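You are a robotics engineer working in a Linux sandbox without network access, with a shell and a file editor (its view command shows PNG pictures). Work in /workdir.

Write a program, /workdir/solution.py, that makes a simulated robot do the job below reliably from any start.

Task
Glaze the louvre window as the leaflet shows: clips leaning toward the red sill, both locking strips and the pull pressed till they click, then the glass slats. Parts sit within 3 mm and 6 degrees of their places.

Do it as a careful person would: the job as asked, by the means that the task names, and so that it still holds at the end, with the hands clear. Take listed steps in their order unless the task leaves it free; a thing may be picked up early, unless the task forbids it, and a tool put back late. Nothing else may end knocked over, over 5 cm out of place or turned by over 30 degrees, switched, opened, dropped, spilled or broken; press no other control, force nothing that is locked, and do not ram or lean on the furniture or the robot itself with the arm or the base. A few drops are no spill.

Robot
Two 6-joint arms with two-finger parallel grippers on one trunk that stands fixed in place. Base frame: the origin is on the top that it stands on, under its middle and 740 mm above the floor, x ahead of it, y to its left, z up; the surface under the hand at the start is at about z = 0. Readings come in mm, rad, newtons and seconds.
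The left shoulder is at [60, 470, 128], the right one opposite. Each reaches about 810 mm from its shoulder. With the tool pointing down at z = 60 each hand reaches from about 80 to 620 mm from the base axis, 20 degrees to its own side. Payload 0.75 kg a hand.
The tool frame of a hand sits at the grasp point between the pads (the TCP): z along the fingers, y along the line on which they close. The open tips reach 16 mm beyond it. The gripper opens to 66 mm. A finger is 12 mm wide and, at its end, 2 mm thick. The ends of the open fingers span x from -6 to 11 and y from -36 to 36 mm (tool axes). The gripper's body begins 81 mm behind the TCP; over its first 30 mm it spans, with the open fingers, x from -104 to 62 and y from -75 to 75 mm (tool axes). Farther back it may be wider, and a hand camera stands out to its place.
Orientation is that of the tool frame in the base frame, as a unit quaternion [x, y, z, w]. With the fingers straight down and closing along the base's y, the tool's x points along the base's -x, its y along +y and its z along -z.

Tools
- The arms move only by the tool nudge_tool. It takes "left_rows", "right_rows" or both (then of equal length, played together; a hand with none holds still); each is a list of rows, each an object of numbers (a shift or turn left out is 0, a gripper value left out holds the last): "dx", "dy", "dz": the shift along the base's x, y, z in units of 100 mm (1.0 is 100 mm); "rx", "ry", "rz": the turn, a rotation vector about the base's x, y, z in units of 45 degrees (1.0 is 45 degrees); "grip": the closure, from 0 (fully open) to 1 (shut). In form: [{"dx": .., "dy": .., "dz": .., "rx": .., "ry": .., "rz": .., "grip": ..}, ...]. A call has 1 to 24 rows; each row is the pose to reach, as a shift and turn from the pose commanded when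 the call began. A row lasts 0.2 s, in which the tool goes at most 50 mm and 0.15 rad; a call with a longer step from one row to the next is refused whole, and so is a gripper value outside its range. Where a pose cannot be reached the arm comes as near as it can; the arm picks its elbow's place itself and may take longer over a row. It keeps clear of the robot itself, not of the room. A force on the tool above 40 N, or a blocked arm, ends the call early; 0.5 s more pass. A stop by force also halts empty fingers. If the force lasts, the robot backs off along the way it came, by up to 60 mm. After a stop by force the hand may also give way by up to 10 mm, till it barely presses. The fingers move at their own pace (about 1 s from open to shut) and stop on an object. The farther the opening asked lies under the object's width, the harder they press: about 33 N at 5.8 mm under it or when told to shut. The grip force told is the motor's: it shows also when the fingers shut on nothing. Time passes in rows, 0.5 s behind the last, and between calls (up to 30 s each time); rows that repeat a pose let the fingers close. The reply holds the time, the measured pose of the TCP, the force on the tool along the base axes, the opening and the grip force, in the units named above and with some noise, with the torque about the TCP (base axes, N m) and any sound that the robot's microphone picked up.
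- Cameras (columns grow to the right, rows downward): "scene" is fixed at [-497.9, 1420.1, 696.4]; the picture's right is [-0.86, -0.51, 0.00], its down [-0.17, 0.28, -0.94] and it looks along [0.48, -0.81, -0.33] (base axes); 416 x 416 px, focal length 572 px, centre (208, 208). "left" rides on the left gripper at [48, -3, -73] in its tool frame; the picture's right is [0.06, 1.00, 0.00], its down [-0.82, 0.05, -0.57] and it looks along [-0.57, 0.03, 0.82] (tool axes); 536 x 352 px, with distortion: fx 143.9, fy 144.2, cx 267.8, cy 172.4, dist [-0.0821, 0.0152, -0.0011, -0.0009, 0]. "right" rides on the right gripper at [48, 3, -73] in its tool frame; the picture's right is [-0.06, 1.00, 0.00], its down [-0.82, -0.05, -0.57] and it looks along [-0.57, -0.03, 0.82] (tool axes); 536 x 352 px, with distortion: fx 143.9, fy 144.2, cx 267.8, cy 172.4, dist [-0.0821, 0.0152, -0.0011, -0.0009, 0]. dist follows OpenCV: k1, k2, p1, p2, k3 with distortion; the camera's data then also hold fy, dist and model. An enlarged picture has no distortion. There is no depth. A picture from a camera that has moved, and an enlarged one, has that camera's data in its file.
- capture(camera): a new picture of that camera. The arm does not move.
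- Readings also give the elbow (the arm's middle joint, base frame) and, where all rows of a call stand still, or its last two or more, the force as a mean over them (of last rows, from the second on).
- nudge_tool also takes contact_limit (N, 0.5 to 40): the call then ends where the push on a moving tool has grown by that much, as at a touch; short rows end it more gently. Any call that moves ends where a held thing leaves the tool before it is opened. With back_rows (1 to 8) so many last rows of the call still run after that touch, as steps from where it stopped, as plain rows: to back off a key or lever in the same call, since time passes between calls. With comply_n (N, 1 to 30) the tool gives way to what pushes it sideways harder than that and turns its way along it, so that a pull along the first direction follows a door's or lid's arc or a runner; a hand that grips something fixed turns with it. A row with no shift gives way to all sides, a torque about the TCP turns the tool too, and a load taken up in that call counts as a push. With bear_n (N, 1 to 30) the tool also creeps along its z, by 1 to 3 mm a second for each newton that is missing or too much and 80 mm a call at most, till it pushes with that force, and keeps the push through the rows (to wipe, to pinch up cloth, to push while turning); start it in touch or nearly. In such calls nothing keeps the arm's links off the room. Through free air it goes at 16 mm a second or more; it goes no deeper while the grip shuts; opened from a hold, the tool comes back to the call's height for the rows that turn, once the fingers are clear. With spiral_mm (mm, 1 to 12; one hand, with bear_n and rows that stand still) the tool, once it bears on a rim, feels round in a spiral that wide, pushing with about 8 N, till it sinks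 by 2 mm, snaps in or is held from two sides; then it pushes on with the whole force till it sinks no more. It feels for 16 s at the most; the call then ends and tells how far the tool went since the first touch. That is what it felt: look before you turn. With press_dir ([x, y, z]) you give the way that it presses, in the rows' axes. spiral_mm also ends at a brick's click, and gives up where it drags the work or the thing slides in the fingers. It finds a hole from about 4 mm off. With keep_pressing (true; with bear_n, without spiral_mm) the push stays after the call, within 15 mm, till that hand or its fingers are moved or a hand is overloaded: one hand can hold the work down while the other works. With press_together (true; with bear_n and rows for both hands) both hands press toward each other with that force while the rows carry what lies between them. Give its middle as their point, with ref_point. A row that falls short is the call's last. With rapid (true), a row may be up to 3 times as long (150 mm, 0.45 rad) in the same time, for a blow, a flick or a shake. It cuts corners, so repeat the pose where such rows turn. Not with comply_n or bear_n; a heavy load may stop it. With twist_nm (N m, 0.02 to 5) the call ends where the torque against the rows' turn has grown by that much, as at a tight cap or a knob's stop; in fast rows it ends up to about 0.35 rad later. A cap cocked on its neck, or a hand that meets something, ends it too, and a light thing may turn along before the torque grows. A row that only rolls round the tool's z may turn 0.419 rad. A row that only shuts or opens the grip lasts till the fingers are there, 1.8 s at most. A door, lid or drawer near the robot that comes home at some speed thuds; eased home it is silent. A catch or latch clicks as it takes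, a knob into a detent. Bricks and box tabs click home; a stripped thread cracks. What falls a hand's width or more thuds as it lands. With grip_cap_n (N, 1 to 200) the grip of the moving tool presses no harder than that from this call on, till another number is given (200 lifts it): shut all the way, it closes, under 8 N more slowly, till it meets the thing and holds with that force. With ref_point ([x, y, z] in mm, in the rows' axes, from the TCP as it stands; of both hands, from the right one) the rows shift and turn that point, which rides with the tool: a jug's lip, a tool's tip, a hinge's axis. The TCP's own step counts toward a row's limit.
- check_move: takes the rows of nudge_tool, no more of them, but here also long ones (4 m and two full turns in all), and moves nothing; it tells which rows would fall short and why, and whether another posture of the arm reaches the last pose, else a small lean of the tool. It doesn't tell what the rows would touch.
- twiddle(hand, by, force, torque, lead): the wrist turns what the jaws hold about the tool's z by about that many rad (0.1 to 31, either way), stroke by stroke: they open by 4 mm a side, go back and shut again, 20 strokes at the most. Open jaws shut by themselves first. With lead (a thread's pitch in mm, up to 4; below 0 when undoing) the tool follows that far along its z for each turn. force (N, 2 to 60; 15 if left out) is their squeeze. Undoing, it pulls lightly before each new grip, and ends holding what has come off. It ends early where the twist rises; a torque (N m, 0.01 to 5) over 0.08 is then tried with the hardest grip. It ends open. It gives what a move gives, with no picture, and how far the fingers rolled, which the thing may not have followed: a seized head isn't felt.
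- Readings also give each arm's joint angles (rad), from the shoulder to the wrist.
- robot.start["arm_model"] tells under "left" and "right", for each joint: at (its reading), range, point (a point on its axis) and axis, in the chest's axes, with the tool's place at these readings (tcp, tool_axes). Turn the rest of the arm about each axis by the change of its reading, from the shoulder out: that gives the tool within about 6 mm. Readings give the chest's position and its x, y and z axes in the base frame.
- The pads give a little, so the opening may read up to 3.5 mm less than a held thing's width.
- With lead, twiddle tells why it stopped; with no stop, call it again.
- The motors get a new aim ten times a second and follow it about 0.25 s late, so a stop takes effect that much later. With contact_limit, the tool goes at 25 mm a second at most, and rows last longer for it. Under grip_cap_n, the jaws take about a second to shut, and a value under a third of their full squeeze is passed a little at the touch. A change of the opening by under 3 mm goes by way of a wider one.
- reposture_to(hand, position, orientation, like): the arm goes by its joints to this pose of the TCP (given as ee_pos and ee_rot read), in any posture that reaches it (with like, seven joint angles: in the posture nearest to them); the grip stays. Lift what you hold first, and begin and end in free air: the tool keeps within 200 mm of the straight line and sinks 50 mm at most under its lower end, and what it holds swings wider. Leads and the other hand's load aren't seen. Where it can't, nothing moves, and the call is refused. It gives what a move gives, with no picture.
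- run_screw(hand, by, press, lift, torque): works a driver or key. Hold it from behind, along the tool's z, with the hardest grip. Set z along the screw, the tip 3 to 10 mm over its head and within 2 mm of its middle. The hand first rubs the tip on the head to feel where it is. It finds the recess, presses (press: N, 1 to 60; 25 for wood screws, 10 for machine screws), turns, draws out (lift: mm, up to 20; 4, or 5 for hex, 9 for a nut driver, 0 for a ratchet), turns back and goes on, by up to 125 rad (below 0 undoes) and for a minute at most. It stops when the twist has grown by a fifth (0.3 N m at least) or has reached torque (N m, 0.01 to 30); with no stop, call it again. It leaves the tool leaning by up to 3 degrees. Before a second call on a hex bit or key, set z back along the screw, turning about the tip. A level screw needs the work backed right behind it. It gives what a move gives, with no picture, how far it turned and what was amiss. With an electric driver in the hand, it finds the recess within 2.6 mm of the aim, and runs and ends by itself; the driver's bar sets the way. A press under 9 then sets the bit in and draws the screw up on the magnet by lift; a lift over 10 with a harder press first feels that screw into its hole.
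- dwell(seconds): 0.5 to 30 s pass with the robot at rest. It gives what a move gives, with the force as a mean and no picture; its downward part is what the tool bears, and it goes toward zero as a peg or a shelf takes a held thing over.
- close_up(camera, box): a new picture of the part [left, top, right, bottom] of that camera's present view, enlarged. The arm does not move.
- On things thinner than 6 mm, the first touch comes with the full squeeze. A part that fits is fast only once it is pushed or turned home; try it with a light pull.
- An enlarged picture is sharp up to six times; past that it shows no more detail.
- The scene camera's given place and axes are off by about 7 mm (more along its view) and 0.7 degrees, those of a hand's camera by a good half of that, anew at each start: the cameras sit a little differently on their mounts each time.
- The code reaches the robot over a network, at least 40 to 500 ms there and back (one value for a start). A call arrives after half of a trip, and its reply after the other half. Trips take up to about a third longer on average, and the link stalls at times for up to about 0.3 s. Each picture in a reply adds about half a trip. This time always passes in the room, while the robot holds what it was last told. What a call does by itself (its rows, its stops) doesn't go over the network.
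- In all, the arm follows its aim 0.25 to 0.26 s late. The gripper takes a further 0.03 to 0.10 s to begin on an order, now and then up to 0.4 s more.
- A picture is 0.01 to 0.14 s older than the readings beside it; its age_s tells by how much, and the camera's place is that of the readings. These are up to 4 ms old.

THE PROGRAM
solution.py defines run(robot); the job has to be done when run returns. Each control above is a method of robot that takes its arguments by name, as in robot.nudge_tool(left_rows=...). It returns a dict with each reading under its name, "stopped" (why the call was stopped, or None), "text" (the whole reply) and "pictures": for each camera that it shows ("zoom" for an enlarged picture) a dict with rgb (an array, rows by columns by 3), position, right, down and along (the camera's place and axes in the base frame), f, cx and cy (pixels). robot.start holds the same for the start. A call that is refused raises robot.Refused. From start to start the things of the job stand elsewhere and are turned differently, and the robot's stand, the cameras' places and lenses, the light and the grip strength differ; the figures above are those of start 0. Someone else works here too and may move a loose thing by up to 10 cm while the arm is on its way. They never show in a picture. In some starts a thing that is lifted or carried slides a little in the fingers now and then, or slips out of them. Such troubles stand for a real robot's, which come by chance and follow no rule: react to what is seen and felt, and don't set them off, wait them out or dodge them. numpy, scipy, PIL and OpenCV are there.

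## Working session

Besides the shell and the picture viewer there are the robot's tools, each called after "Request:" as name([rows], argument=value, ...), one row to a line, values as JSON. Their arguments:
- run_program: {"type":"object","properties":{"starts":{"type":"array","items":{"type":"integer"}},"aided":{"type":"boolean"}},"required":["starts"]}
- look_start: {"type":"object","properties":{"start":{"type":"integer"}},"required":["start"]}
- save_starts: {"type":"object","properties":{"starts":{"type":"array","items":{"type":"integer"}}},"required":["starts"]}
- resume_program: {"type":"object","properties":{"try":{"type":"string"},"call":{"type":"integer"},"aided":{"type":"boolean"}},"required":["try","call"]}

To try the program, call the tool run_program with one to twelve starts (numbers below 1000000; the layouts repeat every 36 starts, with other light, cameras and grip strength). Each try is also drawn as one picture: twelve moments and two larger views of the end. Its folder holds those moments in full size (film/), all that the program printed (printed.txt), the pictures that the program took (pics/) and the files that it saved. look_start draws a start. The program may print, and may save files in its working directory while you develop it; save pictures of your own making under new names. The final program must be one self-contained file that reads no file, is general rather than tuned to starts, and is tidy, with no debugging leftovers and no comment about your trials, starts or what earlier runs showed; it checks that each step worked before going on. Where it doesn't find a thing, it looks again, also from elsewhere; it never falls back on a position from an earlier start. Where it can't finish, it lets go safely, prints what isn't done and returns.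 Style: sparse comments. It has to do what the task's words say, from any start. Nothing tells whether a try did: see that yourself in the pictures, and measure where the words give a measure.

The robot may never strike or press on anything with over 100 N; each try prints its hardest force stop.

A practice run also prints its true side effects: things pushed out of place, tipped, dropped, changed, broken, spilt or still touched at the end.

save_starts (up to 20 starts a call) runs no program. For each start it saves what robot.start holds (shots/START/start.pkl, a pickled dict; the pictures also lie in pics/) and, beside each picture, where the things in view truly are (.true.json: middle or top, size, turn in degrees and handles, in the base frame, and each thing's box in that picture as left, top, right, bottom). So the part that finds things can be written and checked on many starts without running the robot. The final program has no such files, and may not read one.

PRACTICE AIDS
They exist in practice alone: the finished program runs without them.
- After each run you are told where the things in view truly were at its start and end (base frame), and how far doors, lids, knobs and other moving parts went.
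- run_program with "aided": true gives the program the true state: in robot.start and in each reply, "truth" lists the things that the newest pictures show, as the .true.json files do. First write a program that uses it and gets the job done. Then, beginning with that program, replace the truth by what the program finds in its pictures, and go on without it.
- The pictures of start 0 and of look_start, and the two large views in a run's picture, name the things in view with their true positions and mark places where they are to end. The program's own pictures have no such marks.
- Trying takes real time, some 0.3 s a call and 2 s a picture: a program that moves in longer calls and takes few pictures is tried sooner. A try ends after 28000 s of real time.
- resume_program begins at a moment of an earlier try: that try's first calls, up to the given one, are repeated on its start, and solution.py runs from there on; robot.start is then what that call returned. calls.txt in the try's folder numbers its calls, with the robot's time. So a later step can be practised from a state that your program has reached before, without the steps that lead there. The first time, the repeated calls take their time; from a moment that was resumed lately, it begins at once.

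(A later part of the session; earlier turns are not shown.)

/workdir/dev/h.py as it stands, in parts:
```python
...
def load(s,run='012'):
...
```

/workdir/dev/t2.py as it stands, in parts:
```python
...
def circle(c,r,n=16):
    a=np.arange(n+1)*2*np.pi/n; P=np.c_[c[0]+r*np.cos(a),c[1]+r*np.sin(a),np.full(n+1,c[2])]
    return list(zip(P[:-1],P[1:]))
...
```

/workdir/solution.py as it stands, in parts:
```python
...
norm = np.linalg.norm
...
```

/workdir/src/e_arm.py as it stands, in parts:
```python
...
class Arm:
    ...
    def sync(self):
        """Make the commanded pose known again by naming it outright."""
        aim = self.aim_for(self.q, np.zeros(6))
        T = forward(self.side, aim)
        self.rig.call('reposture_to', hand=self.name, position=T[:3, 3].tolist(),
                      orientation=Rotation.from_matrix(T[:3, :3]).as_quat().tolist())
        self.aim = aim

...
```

View /workdir/runs/047_start247/film.png

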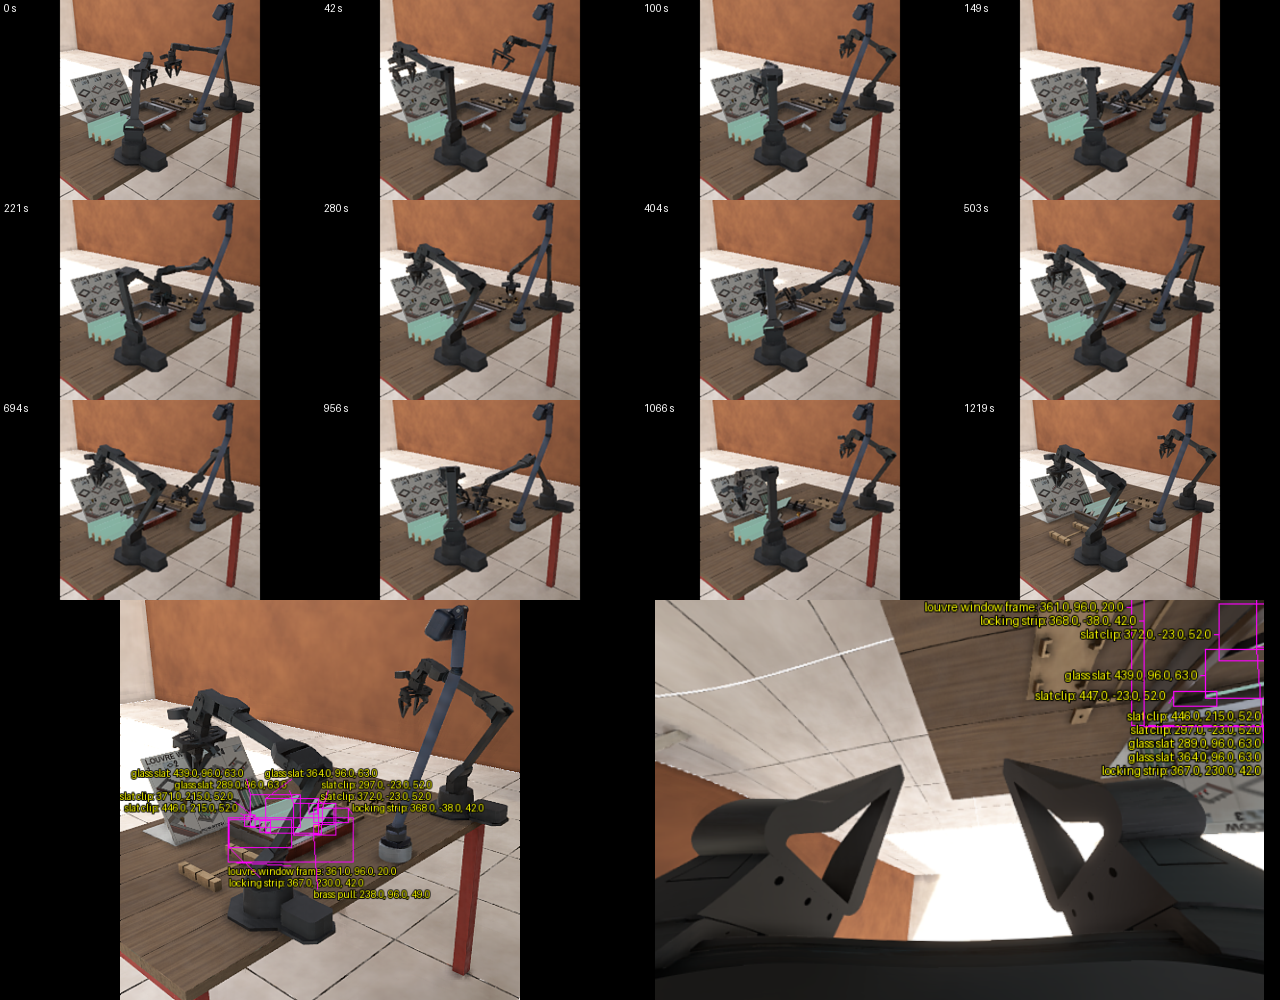

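```bash
cd /workdir; ls runs/047_start247 runs/047_start247/film; ls runs/047_start247/pics | tail -12; cat runs/047_start247/printed.txt; tail -15 runs/047_start247/calls.txt | cut -c1-200; cat dev/pv.py; cp solution.py /tmp/clean_047.py
```

```text
runs/047_start247:
calls.txt
film
film.png
pics
printed.txt
solution.py

runs/047_start247/film:
00_0s.png
01_42s.png
02_100s.png
03_149s.png
04_221s.png
05_280s.png
06_404s.png
07_503s.png
08_694s.png
09_956s.png
10_1066s.png
11_1219s.png
586_zoom.json
586_zoom.png
587_zoom.json
587_zoom.png
594_zoom.json
594_zoom.png
595_zoom.json
595_zoom.png
600_zoom.json
600_zoom.png
601_zoom.json
601_zoom.png
The window is glazed.
537 1183.5 s nudge_tool
538 1184.9 s nudge_tool
539 1186.0 s nudge_tool
540 1191.6 s nudge_tool
541 1196.4 s nudge_tool
542 1196.7 s close_up
543 1197.0 s close_up
544 1202.9 s nudge_tool
545 1204.1 s nudge_tool
546 1205.4 s nudge_tool
547 1208.0 s nudge_tool
548 1208.2 s close_up
549 1208.6 s close_up
550 1213.8 s nudge_tool
551 1218.8 s nudge_tool
from h import *
# usage: pv.py run_dir cols scale [tags or indices]
d=sys.argv[1]; P=pics(d); sel=sys.argv[4:]
ims=[]
for i,(tag,s,b) in enumerate(P):
    if sel and not (str(i) in sel or tag.split()[0] in sel): continue
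    im=draw(s,b,float(sys.argv[3])); cv2.putText(im,f'{i} {tag}',(4,14),0,.45,(0,255,255)); ims.append(im)
print(len(P),len(ims))
sheet(ims,int(sys.argv[2]))
```

```bash
cd /workdir && python3 - <<'E'
import glob, json, cv2, numpy as np
fs=sorted(glob.glob('runs/047_start247/pics/*_zoom.png'))
print(len(fs))
P=np.array([296,215,60.])
out=[]
for f in fs[-8:]:
    j=json.load(open(f[:-4]+'.json')); im=cv2.imread(f)
    d=P-np.array(j['position']); x,y,z=[d@np.array(j[k]) for k in('right','down','along')]
    u,v=j['cx']+j['f']*x/z,j['cy']+j['f']*y/z
    print(f,im.shape,np.round(j['position']),round(u),round(v),round(z))
    cv2.circle(im,(int(u),int(v)),14,(0,0,255),1)
    cv2.putText(im,f[-12:],(4,14),0,.5,(0,255,255))
    out.append(cv2.resize(im,(480,400)))
cv2.imwrite('v/a.png',np.vstack([np.hstack(out[:4]),np.hstack(out[4:])]))
E
```

```text
165
runs/047_start247/pics/575_zoom.png (351, 536, 3) [258. 370. 202.] -13 -1368 23
runs/047_start247/pics/583_zoom.png (351, 536, 3) [184. 142. 225.] 279 -15 123
runs/047_start247/pics/586_zoom.png (351, 536, 3) [396.   6. 278.] 331 57 220
runs/047_start247/pics/587_zoom.png (351, 536, 3) [187. 142. 225.] 279 -27 122
runs/047_start247/pics/594_zoom.png (351, 536, 3) [396.   7. 279.] 333 56 220
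runs/047_start247/pics/595_zoom.png (351, 536, 3) [216. 142. 179.] 283 -134 77
runs/047_start247/pics/600_zoom.png (351, 536, 3) [395.   8. 278.] 267 75 220
runs/047_start247/pics/601_zoom.png (351, 536, 3) [213. 142. 181.] 283 -79 79
```

View /workdir/v/a.png

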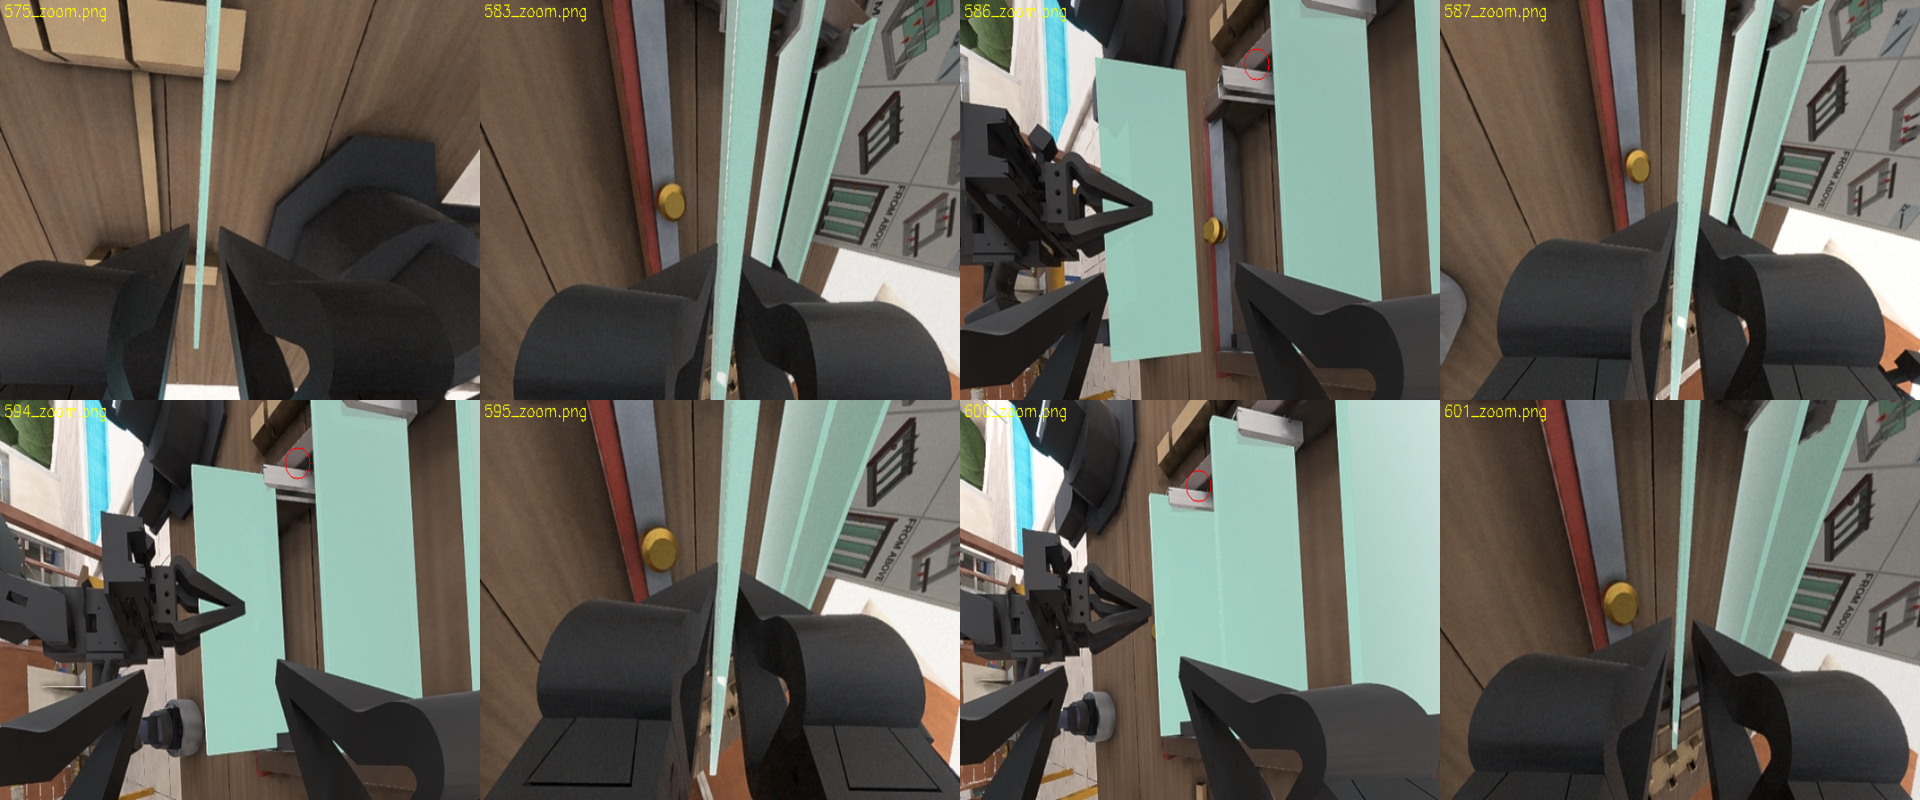

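```bash
cd /workdir && python3 - <<'E'
import numpy as np
D={237:((380,84,-90),[(389,203),(314,203),(464,203),(316,-35),(391,-35),(466,-35)],[(307,84),(382,84),(457,84)],[(387,-50),(385,218)],(257,83)),
238:((376,125,-178),[(495,119),(493,194),(497,44),(257,111),(259,36),(255,186)],[(374,197),(376,122),(378,47)],[(510,123),(242,114)],(371,248)),
239:((265,142,-175),[(384,142),(377,217),(391,67),(154,46),(140,196),(147,121)],[(258,213),(265,139),(272,64)],[(399,148),(132,124)],(254,264)),
240:((336,150,-86),[(413,274),(263,264),(338,269),(354,32),(429,37),(279,26)],[(264,144),(339,150),(413,155)],[(333,284),(351,17)],(213,142)),
241:((294,147,-88),[(224,262),(374,269),(299,266),(234,25),(383,31),(308,28)],[(221,143),(296,146),(371,150)],[(294,281),(305,13)],(171,142)),
242:((375,106,170),[(503,149),(477,1),(491,75),(256,116),(269,190),(243,42)],[(388,177),(375,103),(362,29)],[(242,123),(506,77)],(396,227)),
243:((354,87,-92),[(292,207),(442,204),(367,206),(435,-34),(360,-32),(285,-31)],[(281,88),(356,87),(431,85)],[(356,-47),(363,221)],(231,90)),
245:((377,98,-97),[(476,205),(327,225),(402,215),(371,-21),(297,-11),(446,-30)],[(305,108),(379,98),(454,88)],[(366,-35),(400,231)],(255,114)),
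246:((301,114,-85),[(226,227),(301,234),(376,240),(396,3),(321,-3),(246,-10)],[(229,108),(304,115),(378,121)],[(318,-19),(296,248)],(178,104)),
247:((361,96,-90),[(446,215),(371,215),(372,-23),(297,-23),(447,-23)],[(289,96),(364,96),(439,96)],[(368,-38),(367,230)],(238,96))}
nom=[[(s*119,y) for s in(-1,1) for y in(-64.3,10.7,85.7)],[(0,y) for y in(-72.3,2.7,77.7)],[(s*134.2,6) for s in(-1,1)],[(0,-123.2)]]
for k,(f,c,sl,st,p) in D.items():
    a=np.radians(f[2]);R=np.array([[np.cos(a),-np.sin(a)],[np.sin(a),np.cos(a)]])
    print(k,[round(float(np.linalg.norm(((np.array(g)-f[:2])@R)[:,None]-np.array(n),axis=2).min(1).max()),1) for g,n in zip((c,sl,st,[p]),nom)])
E
grep -n '#' solution.py | cut -c1-170; grep -niE 'start [0-9]|trial|earlier run|debug|truth|open\(|pickle|imwrite' solution.py; sed -n 2120,2234p solution.py
```

```text
237 [1.7, 0.7, 1.0, 1.0]
238 [1.3, 0.8, 0.8, 0.7]
239 [1.1, 1.2, 0.4, 0.8]
240 [1.4, 1.0, 0.6, 0.6]
241 [2.3, 1.7, 1.4, 0.7]
242 [0.7, 0.7, 0.4, 0.5]
243 [2.2, 1.7, 1.7, 1.3]
245 [2.2, 1.2, 1.1, 1.0]
246 [1.3, 0.8, 0.7, 0.8]
247 [0.7, 0.3, 1.0, 0.2]
22:SETBACKS = (Trouble, ValueError, cv2.error)  # the last two: a view that gives nothing to reckon with
25:# ---------------------------------------------------------------- geometry (mm, rad)
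111:# ---------------------------------------------------------------- arm kinematics
176:# ---------------------------------------------------------------- shapes
279:            marks += lines[:2] + lines[5:] if (s, y) == (1, SLOT_Y[1]) else lines  # one slot shows only its neck
364:# ---------------------------------------------------------------- the parts
483:# Where each part ends, in the frame's axes, in the leaflet's order.
490:# ---------------------------------------------------------------- pictures
496:# Colour classes, from lightness, blueness and greenness as logarithms relative to the table.
609:# ---------------------------------------------------------------- fitting shapes to edges
716:# ---------------------------------------------------------------- maps of the table
808:# ---------------------------------------------------------------- finding things
813:REACH = 700  # farthest x at which a part is looked for
814:OVER = shift(z=12) @ ry(180)  # turns a strip over
868:        if score > .45:  # it stands on edge
961:    if kind is STRIP and again and .25 < quality < SURE_FIT:  # try each roll anew from the better place
981:# ---------------------------------------------------------------- the arms
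983:# How far a joint trails its command: fixed, by its load, by friction, and by friction under load.
1254:# ---------------------------------------------------------------- the robot and its calibration
1256:# Per arm: joint offsets, joint flex, pose of its foot, and a rest that changes with the posture.
1395:# ---------------------------------------------------------------- choosing how to hold a part
1472:    if kind is SLAT:  # held far from its middle, it would swivel
1561:# ---------------------------------------------------------------- looking about
1563:# Eye, target and roll of the left camera for a look round; the right one mirrors them.
1765:# ---------------------------------------------------------------- handling parts
1768:RACK_DEPTH = 28  # of the grooves in which the slats stand
1785:        self.failures = 0  # tries at going on with the present grip
1786:        self.failed, self.sides = [], []  # for the present place: grips that did not work, sides that it was watched from
1814:            unmoved = kind is SLAT and kind.apart(T, part.T) < 6  # its edges hardly show against another slat
1916:        x, y, z = part.T[:3, 2] * np.sign(part.T[2, 2]) * 70 * (part.kind is SLAT)  # a slat slides out of its groove
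1932:        if part.kind is SLAT:  # its weight may have swivelled it
1980:        hover = kind.aloft if kind is SLAT else kind.travel + 10  # a slat may have slid far in the fingers
2149:        with suppress(Trouble):  # it may touch down early
                return
        if not (kind.buttons and self.locked):
            part.T, part.place, part.tries = T, None, -9
            raise Trouble(f'the {kind.name} does not sit in its place')

    def lay_down(self, arm, back=True):
        """Put the part on a free spot of the table; a long one rather back where it came from."""
        (kind, grip), part, n = arm.held, self.carried, 4000
        upright = twist(RNG.normal(size=(n, 6)) * (0, 0, 0, .4, .4, 0)) @ DOWN @ grip
        lying = rz(RNG.uniform(0, 360, n)) @ np.where(RNG.random((n, 1, 1)) < .5, part.home, upright)
        lying[:, :3, 3] = 0
        lying[:, :2, 3] = RNG.choice(self.spots, n) - apply(lying, kind.centre)[:, :2]
        lying[:, 2, 3] = 2 - apply(lying, kind.solid.corners)[..., 2].min(1)
        gap = clearance(apply(lying, kind.balls[:, :3]) * (1, 1, 0), 35, self.bodies() + FIXTURES, -999)
        x, y, z = apply(lying, kind.centre).T
        reach = np.hypot(x - shoulder(arm.side)[0], y - shoulder(arm.side)[1])
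        cost = z / 4 + abs(reach - 390) / 80 + abs(y) / 250 - gap / 10 + np.where(gap > -15, 0, np.inf)
        best = np.argsort(cost)[:400]
        lying, cost = lying[best], cost[best]
        if kind.long and back:
            lying, cost = np.r_[shift(z=1) @ part.home @ kind.turns, lying], np.r_[np.full(len(kind.turns), -50), cost]
        tools = lying @ inv(grip)
        rows = np.stack([tools, shift(z=70) @ tools, tools @ shift(z=10 - kind.standoff)], 1)
        cost += rate(arm, rows, np.full(len(rows), round(arm.width + PLACE_PLAY)), self.bodies(), -1)
        if cost.min() == np.inf:
            raise Trouble(f'there is no room to lay the {kind.name} down')
        tool, lifted, _ = rows[cost.argmin()]
        self.park(arm.other, arm.solve(lifted))
        arm.go(arm.solve(lifted), self.bodies())
        with suppress(Trouble):  # it may touch down early
            if kind is SLAT:
                rack = max(tool @ grip @ kind.turns, key=lambda T: T[2, 2])
                self.enter_slat(arm, lambda up, change=np.eye(4): rack @ shift(z=up - kind.travel + RACK_DEPTH) @ change
                                @ inv(rack) @ tool, 1, 0)
            arm.glide(tool, free=False)
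        part.T, self.carried = arm.tool() @ grip, None
        self.release(arm, kind.standoff - 10)

    def recover(self):
        """Get the hands clear and learn what is held and where the frame is."""
        self.rig.call('dwell', seconds=1)
        for arm in sorted(self.arms, key=lambda arm: arm.held is not None):
            if arm.held and arm.width < 2:
                self.carried.T, arm.held = arm.tool() @ arm.held[1], None
                with suppress(Trouble):
                    arm.fingers(8)
            arm.back_off()
        if self.carried and not self.holder:
            dropped, self.carried = self.carried, None
            self.search(dropped)
        if self.frame_lost:
            arm = self.holder.other if self.holder else self.arms[0]
            self.park(arm.other)
            points = apply(self.rig.frame, lathe(((220, 40), (100, 40)), 8))
            self.regain_frame([self.view(arm, points, 380, lambda toward: 4 * abs(toward[:, 2] - .9) + toward @ side)
                               for side in apply(rz([0, 120, 240]), (1, 0, 0))])
        if self.holder:
            self.regain_grip(self.holder)

    def regain_grip(self, arm):
        """Learn how the part sits in the hand; failing that, lay it down to take it anew."""
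        try:
            self.examine(arm)
        except Trouble:
            (kind, grip), self.failures = arm.held, self.failures + 1
            if kind is SLAT or self.failures < GRIP_TRIES and kind.pinched(grip, arm.width):
                raise
            self.lay_down(arm, back=False)

    def fill(self, k):
        """Bring a part into the k-th place, trying again after any trouble."""
        def plan():
            return Plan(self.arms, kind, self.rig.frame @ place, self.bodies(), self.failed)

        (kind, place), self.failed, self.sides = PLACES[k], [], []
        for attempt in range(ATTEMPTS):
            try:
                if attempt:
                    self.recover()
                for part in self.parts:
                    if part.place == k:
                        self.lock()
                        return self.inspect(part)
                if not self.carried:
                    self.pick(plan())
                turn = self.bring(plan())
                arm, part = self.holder, self.carried
                self.insert(arm, k, turn)
                watching = (arm.other, arm) if self.locked else ()
                self.lock()
                return self.inspect(part, watching)
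            except SETBACKS:
                if attempt == ATTEMPTS - 1:
                    raise

    def finish(self):
        """Lay down what is still held and move both hands away."""
        steps = [arm.back_off for arm in self.arms] + [lambda: self.holder and self.lay_down(self.holder)]
        for step in steps + [lambda arm=arm: self.park(arm) for arm in self.arms]:
            try:
                step()
            except SETBACKS as trouble:
                print(trouble)


def run(robot):
    job, done = Job(robot), 0
    try:
        job.take_stock()
        for done in range(len(PLACES)):
            job.fill(done)
        print('The window is glazed.' if job.locked else 'All parts are in, but not every click was heard.')
    except SETBACKS as trouble:
        print(f'Stopped: {trouble}. Not fitted:', ', '.join(kind.name for kind, _ in PLACES[done:]))
    job.finish()
```

Request:
run_program(starts=[253,256,257,258,259,262,263,264], aided=false)

```text
start 253: the program ran to its end; ended at 1718 s after 764 calls; force stops 0; side effects: louvre white1 on the floor; picture: runs/048_start253/film.png
truly, at the start (base frame, mm): louvre window frame middle [278.0, 143.0, 20.0], turned -89.0 degrees; slat clip middle [60.0, -332.0, 11.0], turned -72.0 degrees; slat clip middle [494.0, -221.0, 11.0], turned 92.0 degrees; slat clip middle [322.0, -196.0, 27.0], turned 108.0 degrees; slat clip middle [547.0, -296.0, 11.0], turned 96.0 degrees; slat clip middle [69.0, -206.0, 11.0], turned 69.0 degrees; slat clip middle [270.0, -409.0, 11.0], turned -73.0 degrees; glass slat middle [205.0, 465.0, 51.0], turned -90.0 degrees; glass slat middle [265.0, 465.0, 51.0], turned -90.0 degrees; glass slat middle [325.0, 465.0, 51.0], turned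 -90.0 degrees; locking strip middle [305.0, -58.0, 16.0], turned -90.0 degrees; locking strip middle [305.0, -112.0, 16.0], turned -90.0 degrees; brass pull middle [469.0, 16.0, 18.0], turned -87.0 degrees; leaflet middle [626.0, 172.0, 133.0], turned -90.0 degrees
truly, at the end (base frame, mm): louvre window frame middle [278.0, 143.0, 20.0], turned -89.0 degrees; slat clip middle [211.0, 260.0, 52.0], turned -89.0 degrees; slat clip middle [286.0, 261.0, 52.0], turned -89.0 degrees; slat clip middle [547.0, -296.0, 11.0], turned 96.0 degrees; slat clip middle [69.0, -206.0, 11.0], turned 69.0 degrees; slat clip middle [270.0, -409.0, 11.0], turned -73.0 degrees; glass slat middle [205.0, 465.0, 51.0], turned -90.0 degrees; glass slat middle [265.0, 465.0, 51.0], turned -90.0 degrees; glass slat middle [325.0, 465.0, 51.0], turned -90.0 degrees; locking strip middle [305.0, -58.0, 16.0], turned -90.0 degrees; locking strip middle [305.0, -112.0, 16.0], turned -90.0 degrees; brass pull middle [469.0, 16.0, 18.0], turned -87.0 degrees
Stopped: no white clip is in sight. Not fitted: white clip, black clip, black clip, black clip, strip, strip, pull, slat, slat, slat

start 256: the program ran to its end; ended at 1183 s after 607 calls; force stops 0; side effects: none; picture: runs/048_start256/film.png
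truly, at the start (base frame, mm): louvre window frame middle [385.0, 167.0, 20.0], turned -180.0 degrees; slat clip middle [91.0, -284.0, 11.0], turned 5.0 degrees; slat clip middle [475.0, -210.0, 11.0], turned 160.0 degrees; slat clip middle [147.0, -172.0, 11.0], turned -110.0 degrees; slat clip middle [413.0, -195.0, 13.0], turned 139.0 degrees; slat clip middle [302.0, -372.0, 11.0], turned -87.0 degrees; slat clip middle [127.0, 29.0, 11.0], turned 35.0 degrees; glass slat middle [255.0, 465.0, 51.0], turned -90.0 degrees; glass slat middle [315.0, 465.0, 51.0], turned -90.0 degrees; glass slat middle [375.0, 465.0, 51.0], turned -90.0 degrees; locking strip middle [355.0, -58.0, 16.0], turned -90.0 degrees; locking strip middle [355.0, -112.0, 16.0], turned -90.0 degrees; brass pull middle [508.0, -14.0, 18.0], turned -171.0 degrees; leaflet middle [678.0, 143.0, 133.0], turned -93.0 degrees
truly, at the end (base frame, mm): louvre window frame middle [384.0, 169.0, 20.0], turned -180.0 degrees; slat clip middle [503.0, 84.0, 52.0], turned -180.0 degrees; slat clip middle [503.0, 234.0, 52.0], turned -180.0 degrees; slat clip middle [503.0, 159.0, 52.0], turned 180.0 degrees; slat clip middle [266.0, 83.0, 52.0], turned -180.0 degrees; slat clip middle [266.0, 158.0, 52.0], turned -180.0 degrees; slat clip middle [265.0, 233.0, 52.0], turned -179.0 degrees; glass slat middle [384.0, 241.0, 63.0], turned -180.0 degrees; glass slat middle [385.0, 166.0, 63.0], turned -180.0 degrees; glass slat middle [385.0, 91.0, 63.0], turned -180.0 degrees; locking strip middle [250.0, 162.0, 42.0], turned -180.0 degrees; locking strip middle [518.0, 163.0, 42.0], turned 0.0 degrees; brass pull middle [384.0, 292.0, 49.0], turned -122.0 degrees
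The window is glazed.

start 257: the program ran to its end; ended at 1132 s after 549 calls; force stops 0; side effects: none; picture: runs/048_start257/film.png
truly, at the start (base frame, mm): louvre window frame middle [370.0, 151.0, 20.0], turned 87.0 degrees; slat clip middle [494.0, -189.0, 13.0], turned -6.0 degrees; slat clip middle [466.0, -242.0, 13.0], turned -155.0 degrees; slat clip middle [141.0, -245.0, 11.0], turned -38.0 degrees; slat clip middle [65.0, -322.0, 11.0], turned -87.0 degrees; slat clip middle [128.0, -128.0, 11.0], turned 33.0 degrees; slat clip middle [205.0, -253.0, 14.0], turned -50.0 degrees; glass slat middle [205.0, 465.0, 51.0], turned -90.0 degrees; glass slat middle [265.0, 465.0, 51.0], turned -90.0 degrees; glass slat middle [325.0, 465.0, 51.0], turned -90.0 degrees; locking strip middle [305.0, -58.0, 16.0], turned -90.0 degrees; locking strip middle [400.0, -108.0, 16.0], turned -88.0 degrees; brass pull middle [340.0, -356.0, 18.0], turned 57.0 degrees; leaflet middle [641.0, 159.0, 133.0], turned -89.0 degrees
truly, at the end (base frame, mm): louvre window frame middle [370.0, 151.0, 20.0], turned 87.0 degrees; slat clip middle [353.0, 33.0, 52.0], turned 87.0 degrees; slat clip middle [278.0, 37.0, 52.0], turned 87.0 degrees; slat clip middle [428.0, 29.0, 52.0], turned 86.0 degrees; slat clip middle [292.0, 275.0, 52.0], turned 87.0 degrees; slat clip middle [442.0, 267.0, 52.0], turned 87.0 degrees; slat clip middle [367.0, 270.0, 52.0], turned 87.0 degrees; glass slat middle [442.0, 148.0, 63.0], turned 87.0 degrees; glass slat middle [367.0, 151.0, 63.0], turned -93.0 degrees; glass slat middle [292.0, 156.0, 63.0], turned -93.0 degrees; locking strip middle [356.0, 18.0, 42.0], turned -93.0 degrees; locking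 strip middle [372.0, 285.0, 42.0], turned -93.0 degrees; brass pull middle [493.0, 144.0, 49.0], turned -143.0 degrees
The window is glazed.

start 258: the program ran to its end; ended at 969 s after 498 calls; force stops 0; side effects: none; picture: runs/048_start258/film.png
truly, at the start (base frame, mm): louvre window frame middle [356.0, 185.0, 20.0], turned 180.0 degrees; slat clip middle [211.0, -202.0, 12.0], turned -128.0 degrees; slat clip middle [160.0, -21.0, 11.0], turned -147.0 degrees; slat clip middle [425.0, 8.0, 29.0], turned 175.0 degrees; slat clip middle [201.0, -351.0, 11.0], turned -70.0 degrees; slat clip middle [357.0, -112.0, 13.0], turned -132.0 degrees; slat clip middle [128.0, -150.0, 11.0], turned 24.0 degrees; glass slat middle [255.0, 465.0, 51.0], turned -90.0 degrees; glass slat middle [315.0, 465.0, 51.0], turned -90.0 degrees; glass slat middle [375.0, 465.0, 51.0], turned -90.0 degrees; locking strip middle [355.0, -58.0, 16.0], turned -90.0 degrees; locking strip middle [592.0, -220.0, 10.0], turned 109.0 degrees; brass pull middle [459.0, -311.0, 18.0], turned -76.0 degrees; leaflet middle [659.0, 136.0, 133.0], turned -86.0 degrees
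truly, at the end (base frame, mm): louvre window frame middle [356.0, 185.0, 20.0], turned 180.0 degrees; slat clip middle [474.0, 100.0, 52.0], turned 180.0 degrees; slat clip middle [475.0, 175.0, 52.0], turned 180.0 degrees; slat clip middle [475.0, 250.0, 52.0], turned 180.0 degrees; slat clip middle [237.0, 100.0, 52.0], turned 180.0 degrees; slat clip middle [238.0, 250.0, 52.0], turned 180.0 degrees; slat clip middle [237.0, 175.0, 52.0], turned 180.0 degrees; glass slat middle [357.0, 257.0, 63.0], turned 180.0 degrees; glass slat middle [356.0, 182.0, 63.0], turned 180.0 degrees; glass slat middle [356.0, 107.0, 63.0], turned 180.0 degrees; locking strip middle [490.0, 179.0, 42.0], turned 180.0 degrees; locking strip middle [222.0, 179.0, 42.0], turned 180.0 degrees; brass pull middle [356.0, 308.0, 49.0], turned 104.0 degrees
The window is glazed.

start 259: the program ran to its end; ended at 1167 s after 516 calls; force stops 0; side effects: none; picture: runs/048_start259/film.png
truly, at the start (base frame, mm): louvre window frame middle [385.0, 2.0, 20.0], turned -95.0 degrees; slat clip middle [161.0, -342.0, 11.0], turned -118.0 degrees; slat clip middle [45.0, -89.0, 11.0], turned -152.0 degrees; slat clip middle [485.0, -394.0, 11.0], turned -154.0 degrees; slat clip middle [428.0, -509.0, 11.0], turned 91.0 degrees; slat clip middle [261.0, -462.0, 13.0], turned 103.0 degrees; slat clip middle [525.0, -302.0, 11.0], turned -133.0 degrees; glass slat middle [255.0, 315.0, 51.0], turned -90.0 degrees; glass slat middle [315.0, 315.0, 51.0], turned -90.0 degrees; glass slat middle [375.0, 315.0, 51.0], turned -90.0 degrees; locking strip middle [355.0, -208.0, 16.0], turned -90.0 degrees; locking strip middle [253.0, -279.0, 16.0], turned -93.0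 degrees; brass pull middle [334.0, -451.0, 18.0], turned 102.0 degrees; leaflet middle [676.0, -65.0, 133.0], turned -85.0 degrees
truly, at the end (base frame, mm): louvre window frame middle [385.0, 2.0, 20.0], turned -95.0 degrees; slat clip middle [479.0, 113.0, 52.0], turned -95.0 degrees; slat clip middle [405.0, 119.0, 52.0], turned -95.0 degrees; slat clip middle [330.0, 126.0, 52.0], turned -95.0 degrees; slat clip middle [310.0, -112.0, 52.0], turned -95.0 degrees; slat clip middle [459.0, -124.0, 52.0], turned -95.0 degrees; slat clip middle [384.0, -118.0, 52.0], turned -95.0 degrees; glass slat middle [312.0, 7.0, 63.0], turned 85.0 degrees; glass slat middle [462.0, -5.0, 63.0], turned -95.0 degrees; glass slat middle [387.0, 1.0, 63.0], turned 85.0 degrees; locking strip middle [402.0, 135.0, 42.0], turned 85.0 degrees; locking strip middle [379.0, -132.0, 42.0], turned 85.0 degrees; brass pull middle [262.0, 12.0, 49.0], turned -21.0 degrees
The window is glazed.

start 262: the program ran to its end; ended at 1041 s after 495 calls; force stops 0; side effects: none; picture: runs/048_start262/film.png
truly, at the start (base frame, mm): louvre window frame middle [371.0, -25.0, 20.0], turned 179.0 degrees; slat clip middle [333.0, -384.0, 14.0], turned -80.0 degrees; slat clip middle [228.0, -513.0, 11.0], turned -50.0 degrees; slat clip middle [606.0, -353.0, 11.0], turned 116.0 degrees; slat clip middle [405.0, -508.0, 11.0], turned 127.0 degrees; slat clip middle [66.0, -120.0, 11.0], turned -102.0 degrees; slat clip middle [479.0, -387.0, 11.0], turned -52.0 degrees; glass slat middle [255.0, 315.0, 51.0], turned -90.0 degrees; glass slat middle [315.0, 315.0, 51.0], turned -90.0 degrees; glass slat middle [375.0, 315.0, 51.0], turned -90.0 degrees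; locking strip middle [355.0, -208.0, 16.0], turned -90.0 degrees; locking strip middle [355.0, -262.0, 16.0], turned -90.0 degrees; brass pull middle [71.0, -228.0, 18.0], turned -102.0 degrees; leaflet middle [687.0, -97.0, 133.0], turned -88.0 degrees
truly, at the end (base frame, mm): louvre window frame middle [370.0, -25.0, 20.0], turned 179.0 degrees; slat clip middle [490.0, 37.0, 52.0], turned 179.0 degrees; slat clip middle [487.0, -113.0, 52.0], turned 179.0 degrees; slat clip middle [488.0, -38.0, 52.0], turned 179.0 degrees; slat clip middle [252.0, 42.0, 52.0], turned 179.0 degrees; slat clip middle [249.0, -108.0, 52.0], turned 179.0 degrees; slat clip middle [251.0, -33.0, 52.0], turned 179.0 degrees; glass slat middle [371.0, 47.0, 63.0], turned 179.0 degrees; glass slat middle [368.0, -103.0, 63.0], turned -1.0 degrees; glass slat middle [370.0, -28.0, 63.0], turned -1.0 degrees; locking strip middle [236.0, -28.0, 42.0], turned -1.0 degrees; locking strip middle [504.0, -34.0, 42.0], turned -1.0 degrees; brass pull middle [372.0, 98.0, 49.0], turned 74.0 degrees
The window is glazed.

start 263: the program ran to its end; ended at 1433 s after 654 calls; force stops 0; side effects: none; picture: runs/048_start263/film.png
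truly, at the start (base frame, mm): louvre window frame middle [396.0, -88.0, 20.0], turned -89.0 degrees; slat clip middle [338.0, -573.0, 13.0], turned -39.0 degrees; slat clip middle [370.0, -455.0, 14.0], turned -90.0 degrees; slat clip middle [535.0, -298.0, 11.0], turned 169.0 degrees; slat clip middle [311.0, -402.0, 12.0], turned 122.0 degrees; slat clip middle [47.0, -244.0, 11.0], turned -114.0 degrees; slat clip middle [115.0, -601.0, 11.0], turned -90.0 degrees; glass slat middle [255.0, 215.0, 51.0], turned -90.0 degrees; glass slat middle [315.0, 215.0, 51.0], turned -90.0 degrees; glass slat middle [375.0, 215.0, 51.0], turned -90.0 degrees; locking strip middle [355.0, -308.0, 16.0], turned -90.0 degrees; locking strip middle [355.0, -362.0, 16.0], turned -90.0 degrees; brass pull middle [628.0, -380.0, 18.0], turned -161.0 degrees
truly, at the end (base frame, mm): louvre window frame middle [395.0, -87.0, 20.0], turned -90.0 degrees; slat clip middle [404.0, 32.0, 52.0], turned -90.0 degrees; slat clip middle [479.0, 32.0, 52.0], turned -90.0 degrees; slat clip middle [329.0, 31.0, 52.0], turned -90.0 degrees; slat clip middle [406.0, -206.0, 52.0], turned -89.0 degrees; slat clip middle [331.0, -207.0, 52.0], turned -89.0 degrees; slat clip middle [481.0, -206.0, 52.0], turned -89.0 degrees; glass slat middle [323.0, -88.0, 63.0], turned -90.0 degrees; glass slat middle [398.0, -87.0, 63.0], turned 90.0 degrees; glass slat middle [473.0, -87.0, 63.0], turned -90.0 degrees; locking strip middle [402.0, -221.0, 42.0], turned 90.0 degrees; locking strip middle [400.0, 47.0, 42.0], turned -90.0 degrees; brass pull middle [272.0, -88.0, 49.0], turned -170.0 degrees
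The window is glazed.

start 264: the program ran to its end; ended at 1318 s after 633 calls; force stops 0; side effects: none; picture: runs/048_start264/film.png
truly, at the start (base frame, mm): louvre window frame middle [347.0, 85.0, 20.0], turned 0.0 degrees; slat clip middle [314.0, -387.0, 11.0], turned 173.0 degrees; slat clip middle [381.0, -433.0, 11.0], turned -31.0 degrees; slat clip middle [617.0, -123.0, 11.0], turned 126.0 degrees; slat clip middle [143.0, -202.0, 11.0], turned 64.0 degrees; slat clip middle [351.0, -294.0, 16.0], turned -48.0 degrees; slat clip middle [553.0, -272.0, 11.0], turned 120.0 degrees; glass slat middle [255.0, 415.0, 51.0], turned -90.0 degrees; glass slat middle [315.0, 415.0, 51.0], turned -90.0 degrees; glass slat middle [375.0, 415.0, 51.0], turned -90.0 degrees; locking strip middle [261.0, -97.0, 16.0], turned -92.0 degrees; locking strip middle [361.0, -206.0, 14.0], turned 81.0 degrees; brass pull middle [145.0, -342.0, 18.0], turned -152.0 degrees; leaflet middle [673.0, 204.0, 133.0], turned -84.0 degrees
truly, at the end (base frame, mm): louvre window frame middle [349.0, 83.0, 20.0], turned 0.0 degrees; slat clip middle [230.0, 94.0, 52.0], turned -1.0 degrees; slat clip middle [230.0, 19.0, 52.0], turned 0.0 degrees; slat clip middle [231.0, 169.0, 52.0], turned -1.0 degrees; slat clip middle [468.0, 17.0, 52.0], turned 0.0 degrees; slat clip middle [469.0, 167.0, 52.0], turned 0.0 degrees; slat clip middle [468.0, 92.0, 52.0], turned 0.0 degrees; glass slat middle [349.0, 10.0, 63.0], turned 180.0 degrees; glass slat middle [350.0, 160.0, 63.0], turned 0.0 degrees; glass slat middle [349.0, 85.0, 63.0], turned 0.0 degrees; locking strip middle [215.0, 90.0, 42.0], turned 180.0 degrees; locking strip middle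 [483.0, 88.0, 42.0], turned 179.0 degrees; brass pull middle [348.0, -40.0, 49.0], turned 9.0 degrees
The window is glazed.
```

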